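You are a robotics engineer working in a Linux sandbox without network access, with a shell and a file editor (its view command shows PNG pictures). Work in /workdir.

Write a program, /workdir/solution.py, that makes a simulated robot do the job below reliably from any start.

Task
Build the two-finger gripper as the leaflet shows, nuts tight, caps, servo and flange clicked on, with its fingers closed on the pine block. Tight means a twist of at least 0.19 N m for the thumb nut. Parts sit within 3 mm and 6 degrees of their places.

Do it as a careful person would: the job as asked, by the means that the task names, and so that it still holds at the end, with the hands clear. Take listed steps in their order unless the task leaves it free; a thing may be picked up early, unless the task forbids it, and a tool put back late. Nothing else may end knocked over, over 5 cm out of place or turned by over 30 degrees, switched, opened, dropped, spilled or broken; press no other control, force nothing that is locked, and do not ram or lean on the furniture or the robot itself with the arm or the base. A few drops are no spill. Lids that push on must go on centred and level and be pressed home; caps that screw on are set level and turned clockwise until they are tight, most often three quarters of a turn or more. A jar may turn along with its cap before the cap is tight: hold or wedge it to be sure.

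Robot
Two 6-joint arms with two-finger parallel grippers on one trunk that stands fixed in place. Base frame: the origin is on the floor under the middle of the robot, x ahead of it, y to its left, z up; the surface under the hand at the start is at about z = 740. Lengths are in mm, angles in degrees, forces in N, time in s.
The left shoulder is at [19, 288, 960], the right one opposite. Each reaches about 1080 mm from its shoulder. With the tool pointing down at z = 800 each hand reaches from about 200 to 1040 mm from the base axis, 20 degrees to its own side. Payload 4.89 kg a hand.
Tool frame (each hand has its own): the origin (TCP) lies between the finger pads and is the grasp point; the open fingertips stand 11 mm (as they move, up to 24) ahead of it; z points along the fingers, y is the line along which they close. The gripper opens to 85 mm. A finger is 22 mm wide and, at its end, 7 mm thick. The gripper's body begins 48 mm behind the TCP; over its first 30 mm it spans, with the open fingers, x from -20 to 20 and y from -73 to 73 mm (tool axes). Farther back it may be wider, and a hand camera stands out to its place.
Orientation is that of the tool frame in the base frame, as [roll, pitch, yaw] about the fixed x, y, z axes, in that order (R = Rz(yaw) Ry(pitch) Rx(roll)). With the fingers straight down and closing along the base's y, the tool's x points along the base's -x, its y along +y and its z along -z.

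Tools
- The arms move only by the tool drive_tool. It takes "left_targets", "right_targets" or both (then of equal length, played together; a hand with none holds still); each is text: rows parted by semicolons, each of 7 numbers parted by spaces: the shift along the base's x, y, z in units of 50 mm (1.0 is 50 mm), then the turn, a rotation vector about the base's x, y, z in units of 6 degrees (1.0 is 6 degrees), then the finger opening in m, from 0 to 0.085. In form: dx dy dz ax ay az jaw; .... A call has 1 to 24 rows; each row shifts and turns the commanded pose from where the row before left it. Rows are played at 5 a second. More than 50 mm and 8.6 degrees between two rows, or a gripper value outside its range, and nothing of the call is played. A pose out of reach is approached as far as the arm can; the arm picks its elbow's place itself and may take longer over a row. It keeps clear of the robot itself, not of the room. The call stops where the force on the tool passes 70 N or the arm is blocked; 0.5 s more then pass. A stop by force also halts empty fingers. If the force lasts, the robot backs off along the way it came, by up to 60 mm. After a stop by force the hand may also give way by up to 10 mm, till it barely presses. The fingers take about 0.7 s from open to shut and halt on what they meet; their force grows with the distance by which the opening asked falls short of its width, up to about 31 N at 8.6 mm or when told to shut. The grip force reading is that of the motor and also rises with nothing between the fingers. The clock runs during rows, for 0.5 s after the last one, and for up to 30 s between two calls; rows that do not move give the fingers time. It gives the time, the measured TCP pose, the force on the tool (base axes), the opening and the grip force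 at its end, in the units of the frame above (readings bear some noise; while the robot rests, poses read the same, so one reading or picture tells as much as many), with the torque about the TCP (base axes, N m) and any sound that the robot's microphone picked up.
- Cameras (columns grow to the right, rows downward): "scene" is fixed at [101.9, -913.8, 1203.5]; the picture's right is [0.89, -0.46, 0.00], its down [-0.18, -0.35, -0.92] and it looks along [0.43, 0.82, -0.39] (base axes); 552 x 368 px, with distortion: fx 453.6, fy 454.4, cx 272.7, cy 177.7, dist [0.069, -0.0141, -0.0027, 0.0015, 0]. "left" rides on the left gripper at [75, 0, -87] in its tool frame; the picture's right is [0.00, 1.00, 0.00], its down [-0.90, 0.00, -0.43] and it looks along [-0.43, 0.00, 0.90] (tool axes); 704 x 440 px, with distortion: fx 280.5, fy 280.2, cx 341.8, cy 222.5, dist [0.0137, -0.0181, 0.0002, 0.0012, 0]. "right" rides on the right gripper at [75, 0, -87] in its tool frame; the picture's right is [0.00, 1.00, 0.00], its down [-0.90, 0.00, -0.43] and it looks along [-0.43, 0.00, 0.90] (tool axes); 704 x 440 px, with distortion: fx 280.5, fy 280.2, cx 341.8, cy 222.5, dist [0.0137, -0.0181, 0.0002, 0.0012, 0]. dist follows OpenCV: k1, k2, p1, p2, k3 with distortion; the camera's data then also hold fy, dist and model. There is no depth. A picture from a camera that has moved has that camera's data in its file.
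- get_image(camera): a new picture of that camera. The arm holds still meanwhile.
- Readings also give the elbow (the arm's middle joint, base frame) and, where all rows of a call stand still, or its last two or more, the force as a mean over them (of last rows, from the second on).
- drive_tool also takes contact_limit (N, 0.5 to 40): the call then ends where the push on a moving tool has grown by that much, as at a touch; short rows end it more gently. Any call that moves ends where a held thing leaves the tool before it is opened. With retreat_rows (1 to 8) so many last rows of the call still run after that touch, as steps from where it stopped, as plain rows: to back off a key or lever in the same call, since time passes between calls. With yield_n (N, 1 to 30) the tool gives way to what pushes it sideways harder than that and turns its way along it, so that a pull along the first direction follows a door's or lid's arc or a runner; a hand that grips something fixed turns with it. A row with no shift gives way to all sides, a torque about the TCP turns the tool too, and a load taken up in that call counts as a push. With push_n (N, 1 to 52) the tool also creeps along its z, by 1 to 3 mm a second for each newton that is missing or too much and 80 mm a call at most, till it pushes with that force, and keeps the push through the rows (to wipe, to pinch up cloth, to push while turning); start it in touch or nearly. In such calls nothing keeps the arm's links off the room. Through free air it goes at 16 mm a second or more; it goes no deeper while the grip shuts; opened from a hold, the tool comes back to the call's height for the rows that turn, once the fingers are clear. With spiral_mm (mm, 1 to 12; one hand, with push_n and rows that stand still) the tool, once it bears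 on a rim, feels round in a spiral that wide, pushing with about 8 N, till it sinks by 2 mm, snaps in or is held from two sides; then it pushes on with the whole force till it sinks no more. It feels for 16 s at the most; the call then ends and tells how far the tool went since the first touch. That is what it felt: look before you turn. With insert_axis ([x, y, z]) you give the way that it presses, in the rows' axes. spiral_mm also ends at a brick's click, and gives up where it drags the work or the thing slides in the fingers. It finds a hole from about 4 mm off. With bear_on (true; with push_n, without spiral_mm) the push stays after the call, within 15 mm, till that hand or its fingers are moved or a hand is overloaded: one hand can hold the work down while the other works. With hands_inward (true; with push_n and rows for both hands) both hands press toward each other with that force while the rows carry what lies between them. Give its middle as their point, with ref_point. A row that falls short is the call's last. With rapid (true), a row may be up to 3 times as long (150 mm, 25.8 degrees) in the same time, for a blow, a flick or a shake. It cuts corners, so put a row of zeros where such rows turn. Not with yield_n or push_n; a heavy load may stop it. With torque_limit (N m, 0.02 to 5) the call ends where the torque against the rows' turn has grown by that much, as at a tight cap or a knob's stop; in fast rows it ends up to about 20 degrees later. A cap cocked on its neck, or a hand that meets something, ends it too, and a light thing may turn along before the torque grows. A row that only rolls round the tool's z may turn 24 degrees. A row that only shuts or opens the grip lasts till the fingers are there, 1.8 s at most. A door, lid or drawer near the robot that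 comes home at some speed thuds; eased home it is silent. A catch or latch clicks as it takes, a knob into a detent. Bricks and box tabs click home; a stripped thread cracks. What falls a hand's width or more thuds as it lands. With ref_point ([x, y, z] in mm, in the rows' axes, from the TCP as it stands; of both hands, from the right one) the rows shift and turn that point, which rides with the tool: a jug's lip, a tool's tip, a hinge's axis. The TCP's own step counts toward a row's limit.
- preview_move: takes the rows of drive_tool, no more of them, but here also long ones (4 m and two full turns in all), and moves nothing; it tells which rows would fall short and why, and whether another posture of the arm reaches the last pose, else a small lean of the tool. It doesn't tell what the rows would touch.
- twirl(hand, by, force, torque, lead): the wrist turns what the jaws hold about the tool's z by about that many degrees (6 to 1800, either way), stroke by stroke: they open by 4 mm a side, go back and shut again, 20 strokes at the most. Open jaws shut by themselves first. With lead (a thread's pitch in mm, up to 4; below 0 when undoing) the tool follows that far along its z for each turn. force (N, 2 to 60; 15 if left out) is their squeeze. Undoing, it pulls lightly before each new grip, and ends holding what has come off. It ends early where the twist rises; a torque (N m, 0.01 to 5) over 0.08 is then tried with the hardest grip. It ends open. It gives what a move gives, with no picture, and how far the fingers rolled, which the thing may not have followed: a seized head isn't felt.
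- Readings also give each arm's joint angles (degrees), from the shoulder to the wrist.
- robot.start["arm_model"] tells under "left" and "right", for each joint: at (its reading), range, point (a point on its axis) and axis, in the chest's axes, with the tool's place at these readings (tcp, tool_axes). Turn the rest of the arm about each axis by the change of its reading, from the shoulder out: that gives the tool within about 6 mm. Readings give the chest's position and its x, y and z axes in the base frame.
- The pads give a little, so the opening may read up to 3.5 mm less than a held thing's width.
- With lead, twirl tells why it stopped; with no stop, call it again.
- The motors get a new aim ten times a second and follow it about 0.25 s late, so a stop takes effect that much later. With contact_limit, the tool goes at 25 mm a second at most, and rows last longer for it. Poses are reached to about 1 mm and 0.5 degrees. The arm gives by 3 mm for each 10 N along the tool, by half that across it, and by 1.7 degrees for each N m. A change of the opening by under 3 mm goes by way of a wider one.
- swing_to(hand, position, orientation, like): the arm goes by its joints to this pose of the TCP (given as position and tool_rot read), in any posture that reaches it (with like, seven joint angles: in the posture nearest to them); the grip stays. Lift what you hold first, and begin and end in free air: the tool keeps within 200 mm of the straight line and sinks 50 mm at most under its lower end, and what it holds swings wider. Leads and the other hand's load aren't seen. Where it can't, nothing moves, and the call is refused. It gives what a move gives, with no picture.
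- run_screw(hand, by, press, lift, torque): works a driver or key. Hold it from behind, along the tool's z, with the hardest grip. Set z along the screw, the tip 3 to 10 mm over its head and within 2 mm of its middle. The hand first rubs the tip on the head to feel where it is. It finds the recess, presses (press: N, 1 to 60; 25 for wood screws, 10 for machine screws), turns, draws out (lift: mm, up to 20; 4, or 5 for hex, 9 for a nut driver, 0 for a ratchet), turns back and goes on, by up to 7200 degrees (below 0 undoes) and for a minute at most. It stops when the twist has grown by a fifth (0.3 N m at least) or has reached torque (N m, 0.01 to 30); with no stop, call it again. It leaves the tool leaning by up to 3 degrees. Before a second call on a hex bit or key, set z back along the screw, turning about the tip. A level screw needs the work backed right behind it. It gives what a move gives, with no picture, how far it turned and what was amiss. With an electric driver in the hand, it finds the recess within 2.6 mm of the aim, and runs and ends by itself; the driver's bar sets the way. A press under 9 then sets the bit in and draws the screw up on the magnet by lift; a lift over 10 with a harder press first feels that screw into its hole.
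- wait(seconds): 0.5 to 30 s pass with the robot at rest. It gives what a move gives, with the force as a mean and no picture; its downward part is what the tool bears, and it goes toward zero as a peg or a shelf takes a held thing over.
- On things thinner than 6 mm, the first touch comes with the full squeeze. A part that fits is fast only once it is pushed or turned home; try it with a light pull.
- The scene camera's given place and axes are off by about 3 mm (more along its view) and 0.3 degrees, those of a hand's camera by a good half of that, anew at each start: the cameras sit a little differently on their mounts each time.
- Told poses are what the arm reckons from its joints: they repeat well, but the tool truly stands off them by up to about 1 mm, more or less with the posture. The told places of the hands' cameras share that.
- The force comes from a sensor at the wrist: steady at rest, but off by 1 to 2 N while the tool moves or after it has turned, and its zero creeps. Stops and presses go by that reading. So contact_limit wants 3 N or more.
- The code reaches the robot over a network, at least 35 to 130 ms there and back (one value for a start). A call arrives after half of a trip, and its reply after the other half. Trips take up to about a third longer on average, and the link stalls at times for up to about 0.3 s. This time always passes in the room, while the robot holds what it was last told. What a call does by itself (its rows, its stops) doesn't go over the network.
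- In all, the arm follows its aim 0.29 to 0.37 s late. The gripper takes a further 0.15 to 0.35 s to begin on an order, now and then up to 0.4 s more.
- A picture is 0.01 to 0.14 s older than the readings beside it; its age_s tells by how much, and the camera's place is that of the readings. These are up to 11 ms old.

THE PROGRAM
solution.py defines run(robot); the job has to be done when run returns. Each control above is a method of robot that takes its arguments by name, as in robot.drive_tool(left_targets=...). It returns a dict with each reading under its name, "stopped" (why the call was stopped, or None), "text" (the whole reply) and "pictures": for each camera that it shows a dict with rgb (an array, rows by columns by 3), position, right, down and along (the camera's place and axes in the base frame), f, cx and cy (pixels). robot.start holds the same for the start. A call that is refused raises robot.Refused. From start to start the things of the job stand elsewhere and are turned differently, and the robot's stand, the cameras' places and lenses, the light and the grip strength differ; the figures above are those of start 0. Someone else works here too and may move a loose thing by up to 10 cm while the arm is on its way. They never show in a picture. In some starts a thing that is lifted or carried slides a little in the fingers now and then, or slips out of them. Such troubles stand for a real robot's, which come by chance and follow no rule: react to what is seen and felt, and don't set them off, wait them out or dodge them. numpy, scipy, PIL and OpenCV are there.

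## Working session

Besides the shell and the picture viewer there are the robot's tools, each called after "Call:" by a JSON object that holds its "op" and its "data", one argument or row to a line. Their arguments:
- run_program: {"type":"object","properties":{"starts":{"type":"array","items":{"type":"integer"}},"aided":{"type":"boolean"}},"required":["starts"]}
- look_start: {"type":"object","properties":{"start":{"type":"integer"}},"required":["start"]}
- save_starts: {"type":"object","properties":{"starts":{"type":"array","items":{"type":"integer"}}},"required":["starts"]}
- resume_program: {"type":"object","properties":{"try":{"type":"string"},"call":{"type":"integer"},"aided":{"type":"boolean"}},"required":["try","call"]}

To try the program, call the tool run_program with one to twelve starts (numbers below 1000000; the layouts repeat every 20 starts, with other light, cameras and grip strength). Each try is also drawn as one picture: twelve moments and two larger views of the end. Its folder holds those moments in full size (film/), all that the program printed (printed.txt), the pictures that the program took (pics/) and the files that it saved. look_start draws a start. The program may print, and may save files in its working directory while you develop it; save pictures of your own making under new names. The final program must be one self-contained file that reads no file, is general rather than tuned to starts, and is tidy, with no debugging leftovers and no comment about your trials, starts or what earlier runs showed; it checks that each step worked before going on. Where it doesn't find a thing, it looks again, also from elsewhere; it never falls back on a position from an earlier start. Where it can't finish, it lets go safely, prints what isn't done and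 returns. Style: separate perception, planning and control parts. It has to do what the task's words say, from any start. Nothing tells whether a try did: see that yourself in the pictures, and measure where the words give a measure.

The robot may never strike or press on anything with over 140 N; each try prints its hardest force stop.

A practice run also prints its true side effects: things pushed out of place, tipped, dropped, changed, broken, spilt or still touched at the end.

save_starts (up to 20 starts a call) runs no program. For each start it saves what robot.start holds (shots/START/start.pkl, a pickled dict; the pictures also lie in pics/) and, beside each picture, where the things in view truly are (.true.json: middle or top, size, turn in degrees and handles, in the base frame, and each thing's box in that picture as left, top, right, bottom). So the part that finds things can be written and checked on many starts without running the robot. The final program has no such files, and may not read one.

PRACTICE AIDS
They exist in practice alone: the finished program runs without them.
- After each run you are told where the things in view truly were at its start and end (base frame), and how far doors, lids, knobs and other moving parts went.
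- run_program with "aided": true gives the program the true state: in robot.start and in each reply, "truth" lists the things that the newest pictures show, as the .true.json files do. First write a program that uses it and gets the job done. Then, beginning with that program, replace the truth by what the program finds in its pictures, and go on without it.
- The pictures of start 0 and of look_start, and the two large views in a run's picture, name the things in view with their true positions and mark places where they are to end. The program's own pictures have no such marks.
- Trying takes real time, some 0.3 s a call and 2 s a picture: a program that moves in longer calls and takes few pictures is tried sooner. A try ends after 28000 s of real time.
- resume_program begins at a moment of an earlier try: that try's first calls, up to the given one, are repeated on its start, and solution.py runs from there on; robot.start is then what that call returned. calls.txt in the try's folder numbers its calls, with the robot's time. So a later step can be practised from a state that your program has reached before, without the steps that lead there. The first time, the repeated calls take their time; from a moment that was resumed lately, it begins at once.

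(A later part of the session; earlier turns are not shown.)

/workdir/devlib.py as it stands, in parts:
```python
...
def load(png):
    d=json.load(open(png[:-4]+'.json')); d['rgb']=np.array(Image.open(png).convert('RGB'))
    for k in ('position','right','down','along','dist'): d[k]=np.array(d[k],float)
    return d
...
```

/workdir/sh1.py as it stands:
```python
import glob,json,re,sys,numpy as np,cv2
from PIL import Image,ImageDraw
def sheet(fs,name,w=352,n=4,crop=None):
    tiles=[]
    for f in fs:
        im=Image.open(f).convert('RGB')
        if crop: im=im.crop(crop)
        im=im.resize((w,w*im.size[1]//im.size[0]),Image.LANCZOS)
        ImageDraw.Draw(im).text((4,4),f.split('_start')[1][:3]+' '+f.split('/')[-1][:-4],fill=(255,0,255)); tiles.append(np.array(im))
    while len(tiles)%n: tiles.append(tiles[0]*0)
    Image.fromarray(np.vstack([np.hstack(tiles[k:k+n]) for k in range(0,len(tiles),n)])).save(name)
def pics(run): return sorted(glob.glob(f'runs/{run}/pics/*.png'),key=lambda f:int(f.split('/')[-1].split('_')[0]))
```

View /workdir/tmp/a.png

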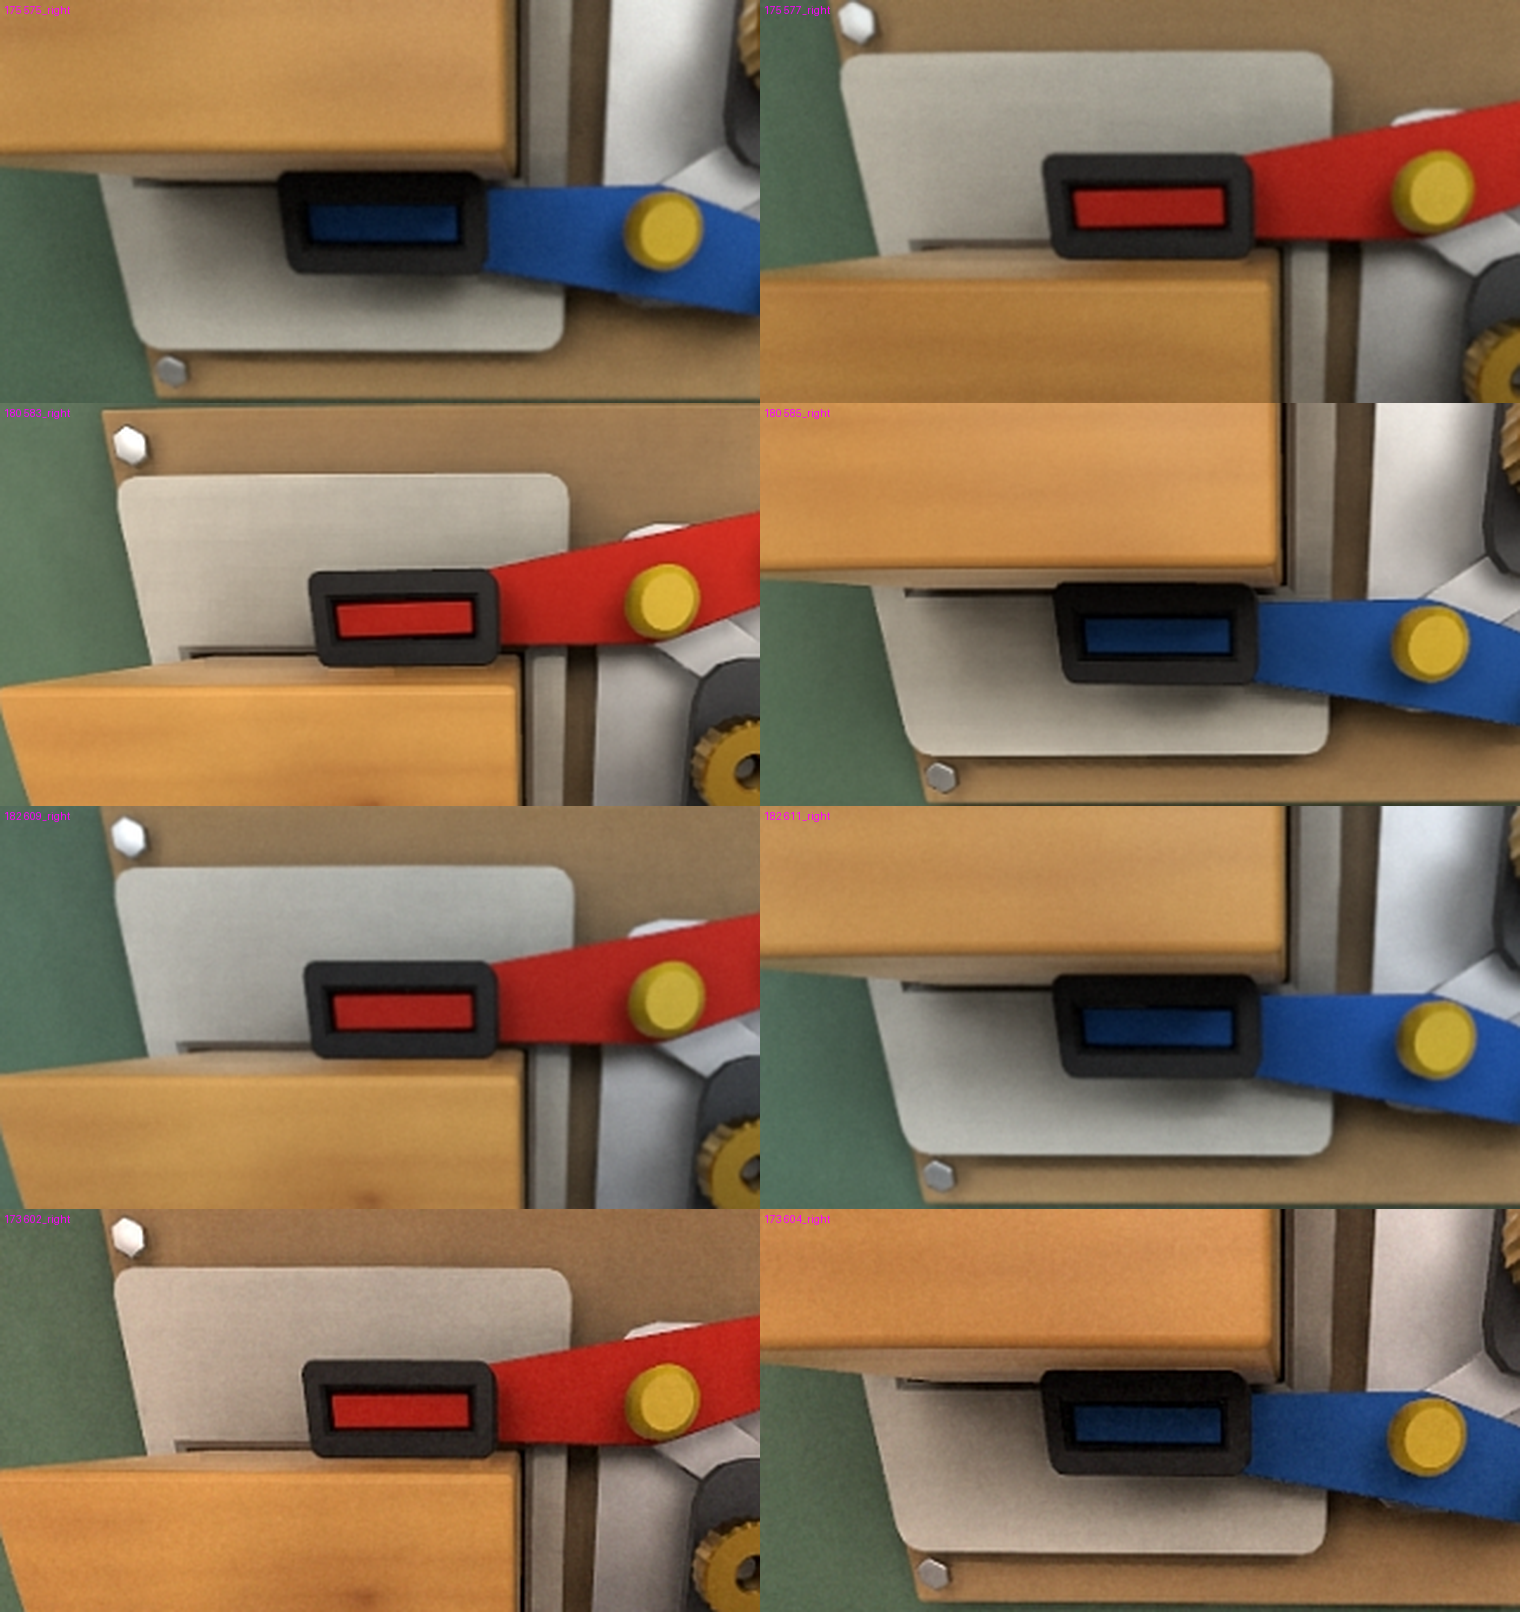

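View /workdir/runs/043_start175/film.png

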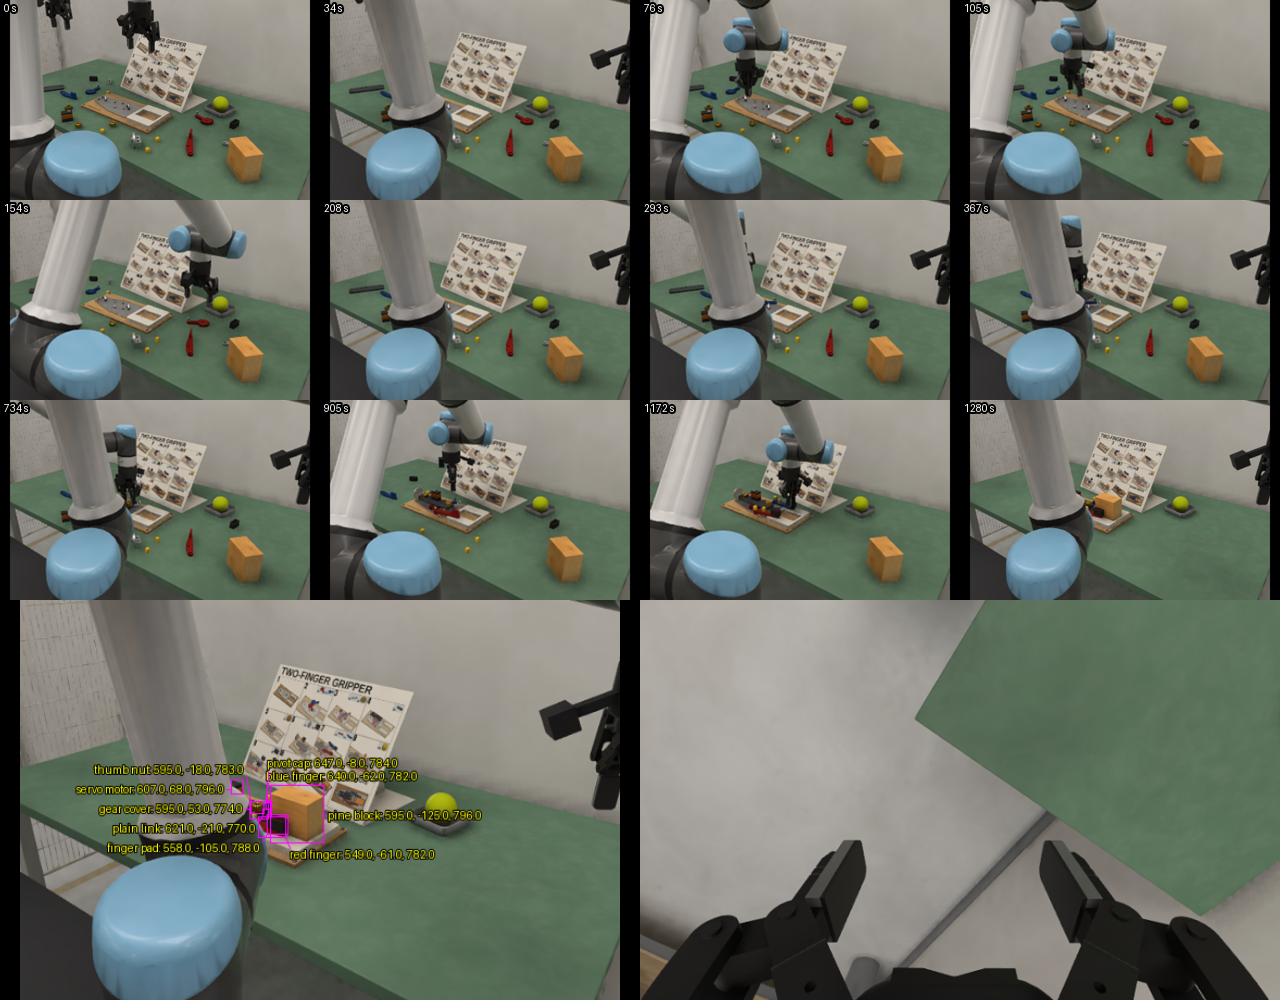

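```bash
cd /workdir && export OMP_NUM_THREADS=1; python - <<'E'
from sh1 import sheet, pics
import json
fs=[]
for s in range(172,184):
    P=pics(f'043_start{s}')
    z=[]
    for p in P:
        try: z.append(json.load(open(p[:-4]+'.json'))['position'][2])
        except Exception: z.append(0)
    hit=[abs(v-1026.3)<1.0 for v in z]
    for i,h in enumerate(hit):
        if h and not hit[i-1]:
            fs+=P[i-2:i+1]; print(s,P[i].split('/')[-1])
sheet(fs,'tmp/a.png',w=300,n=6)
E
grep -nE "open\(|pickle|truth|imwrite|\.save\(|start ?[0-9]+|TODO|debug|trial|sleep" solution.py | head -20; grep -n "print(" solution.py; grep -nE "^import|^from|^# " solution.py | head -50; tail -30 solution.py
```

```text
172 337_right.png
173 196_left.png
173 517_right.png
174 085_right.png
175 084_right.png
178 351_right.png
178 372_right.png
180 281_right.png
181 476_right.png
181 502_right.png
182 083_right.png
182 311_right.png
183 132_left.png
183 160_left.png
183 221_right.png
183 376_right.png
183 626_right.png
2578:        print(f"Stopped: {trouble}. Not done: {', '.join(left + ['closing the fingers'])}.")
2583:        print(f"The hands aren't clear: {trouble}.")
6:import functools
7:import itertools
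8:import math
9:import re
11:import cv2
12:import numpy as np
13:from scipy.spatial import ConvexHull
14:from scipy.spatial.transform import Rotation
17:# ======================================================================================
18:# Geometry
19:# ======================================================================================
273:# ======================================================================================
274:# The kit. The bed's frame lies on the table between the gear pins, with x toward the
275:# pocket and y toward the blue finger. A part's frame lies in its underside.
276:# ======================================================================================
426:# The hand's frame lies in the TCP with z up the fingers and the camera toward -x.
458:# ======================================================================================
459:# Perception: pictures and the fitting of models to their edges
460:# ======================================================================================
664:# ======================================================================================
665:# Perception: finding things on the table
666:# ======================================================================================
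961:# ======================================================================================
962:# Perception: the camera's mount, the bed and the held part from close by
963:# ======================================================================================
1062:# ======================================================================================
1063:# Perception: a part that has fallen and may lie any way, on the table or on other things
1064:# ======================================================================================
1254:# ======================================================================================
1255:# Planning: the leaflet's steps
1256:# ======================================================================================
1380:# ======================================================================================
1381:# Planning: reach, room and ways
1382:# ======================================================================================
1548:# ======================================================================================
1549:# Planning: grasps
1550:# ======================================================================================
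1753:# ======================================================================================
1754:# Control: one arm
1755:# ======================================================================================
1987:# ======================================================================================
1988:# Control: both arms at the table
1989:# ======================================================================================
2125:# ======================================================================================
2126:# Control: finding, taking and leaving parts
2127:# ======================================================================================
2272:# ======================================================================================
2273:# Control: the job
2274:# ======================================================================================
        """Leaves what the hand still holds on the table and takes both hands clear."""
        if self.arm.load:
            step = next(step for step in leaflet_steps() if step.kind is self.arm.load.kind)
            self.put_down(PickPlanner(self.scene, self.reaches, step))
        for arm in self.arms.values():
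            self.park(arm)


def twice(action):
    try:
        action()
    except Trouble:
        action()


def run(robot):
    builder = Builder(robot)
    try:
        twice(builder.prepare)
        builder.build(leaflet_steps())
        twice(builder.close_fingers)
    except (Trouble, ValueError, cv2.error) as trouble:
        mounted = builder.scene.mounted if builder.scene else {}
        left = [f"mounting the {step.name}" for step in leaflet_steps() if step.name not in mounted]
        print(f"Stopped: {trouble}. Not done: {', '.join(left + ['closing the fingers'])}.")
    try:
        if builder.scene:
            twice(builder.withdraw)
    except Trouble as trouble:
        print(f"The hands aren't clear: {trouble}.")
```

View /workdir/tmp/a.png

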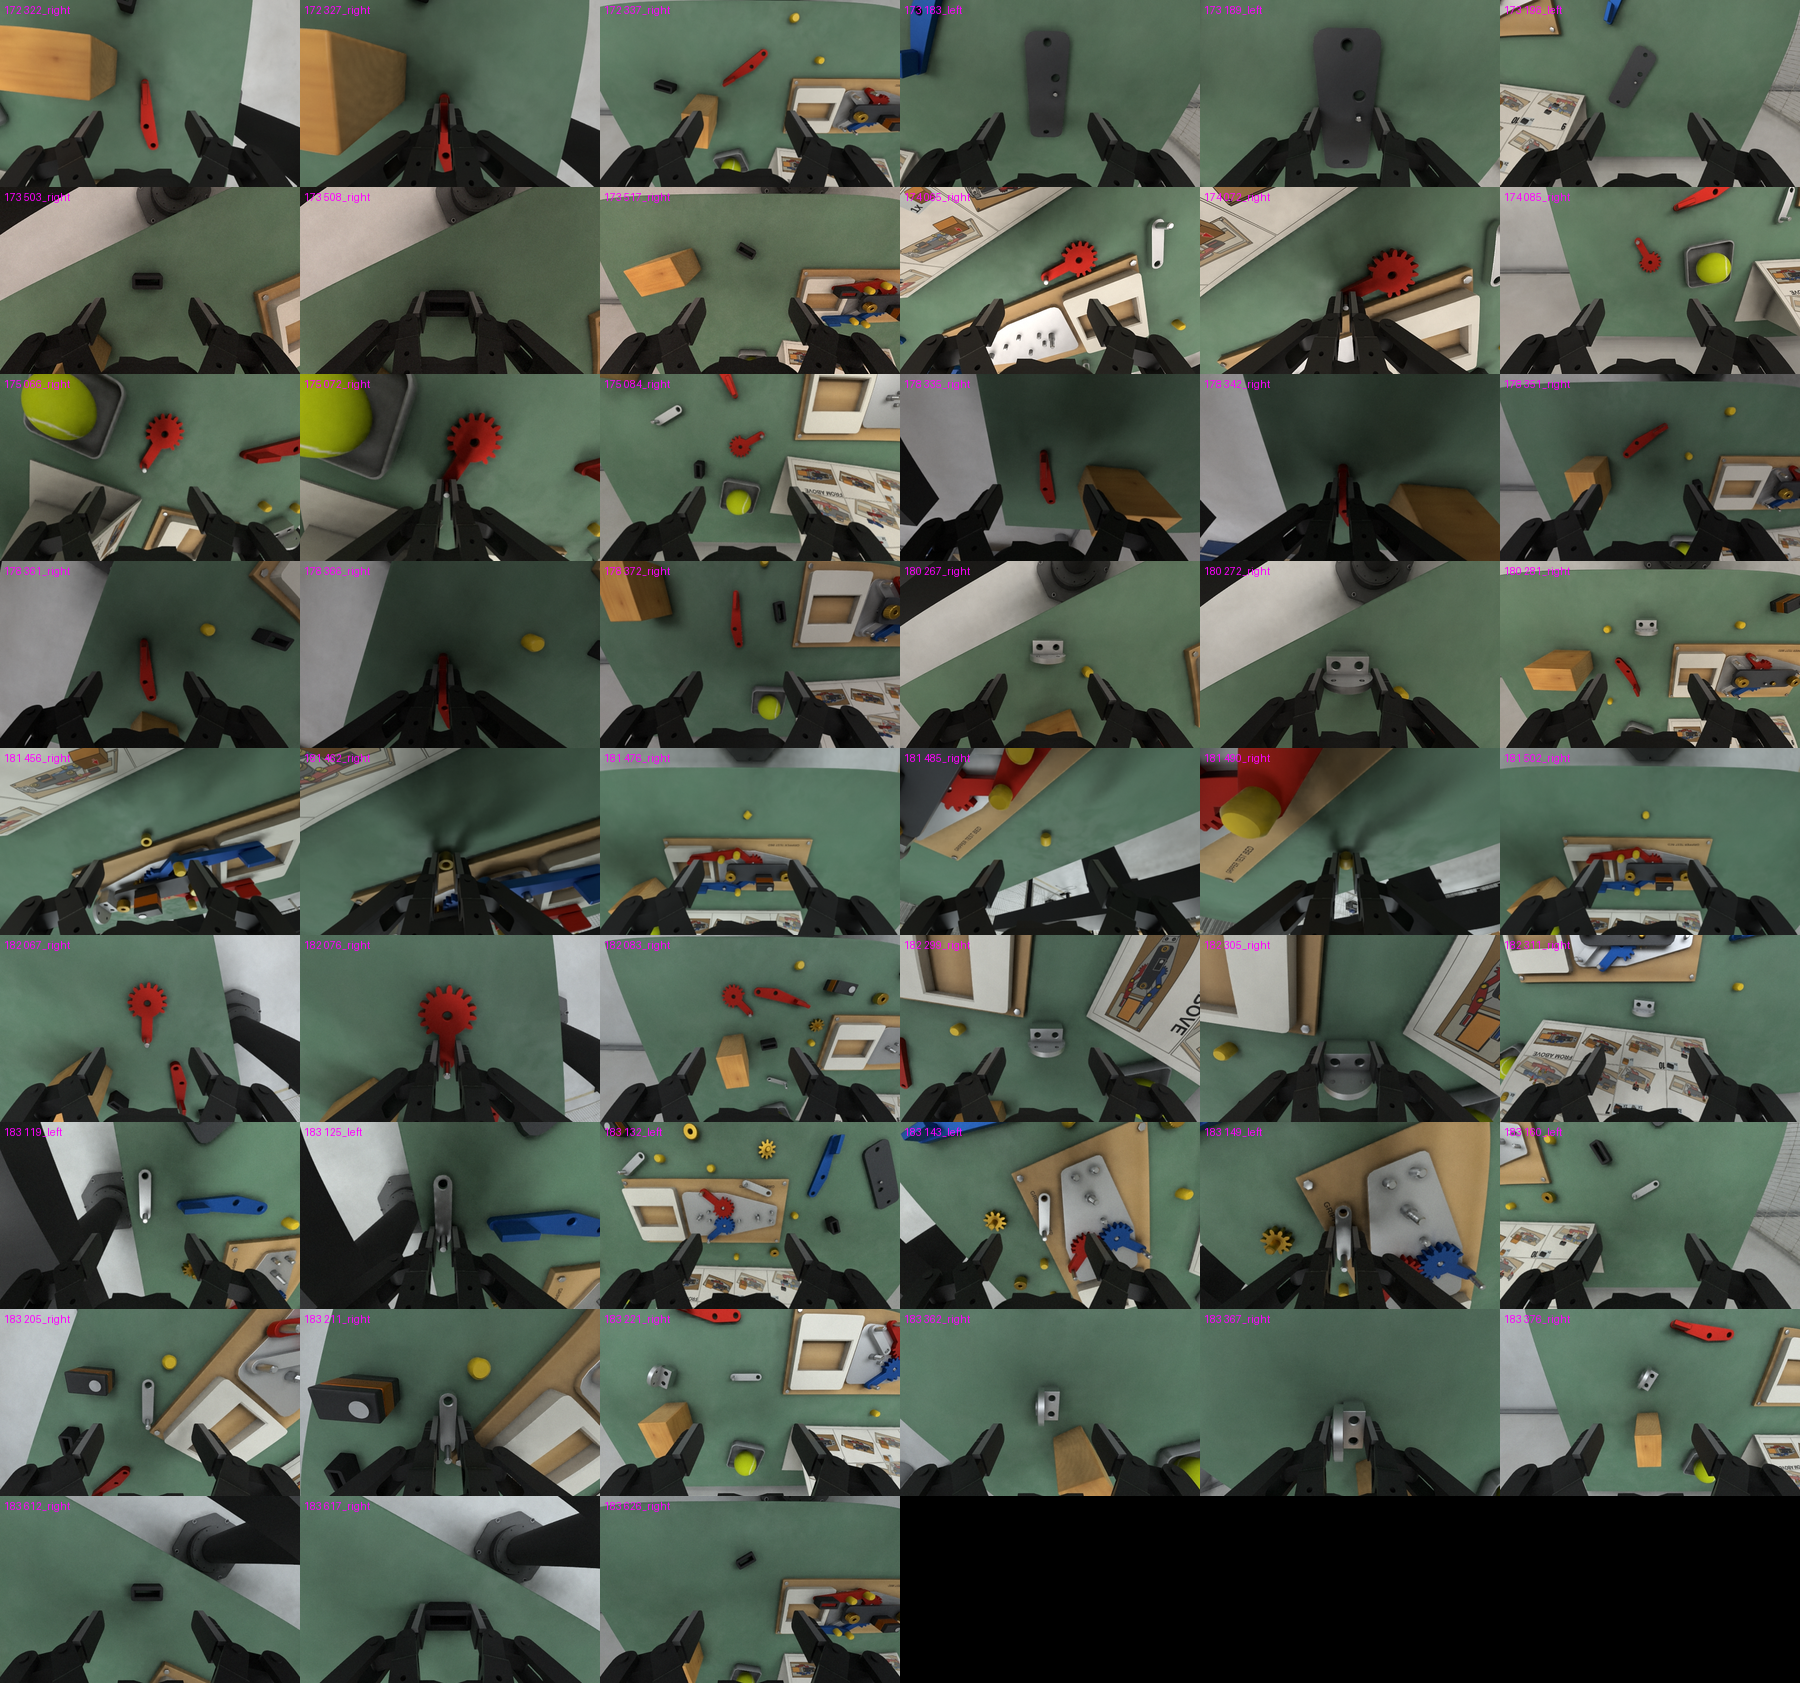

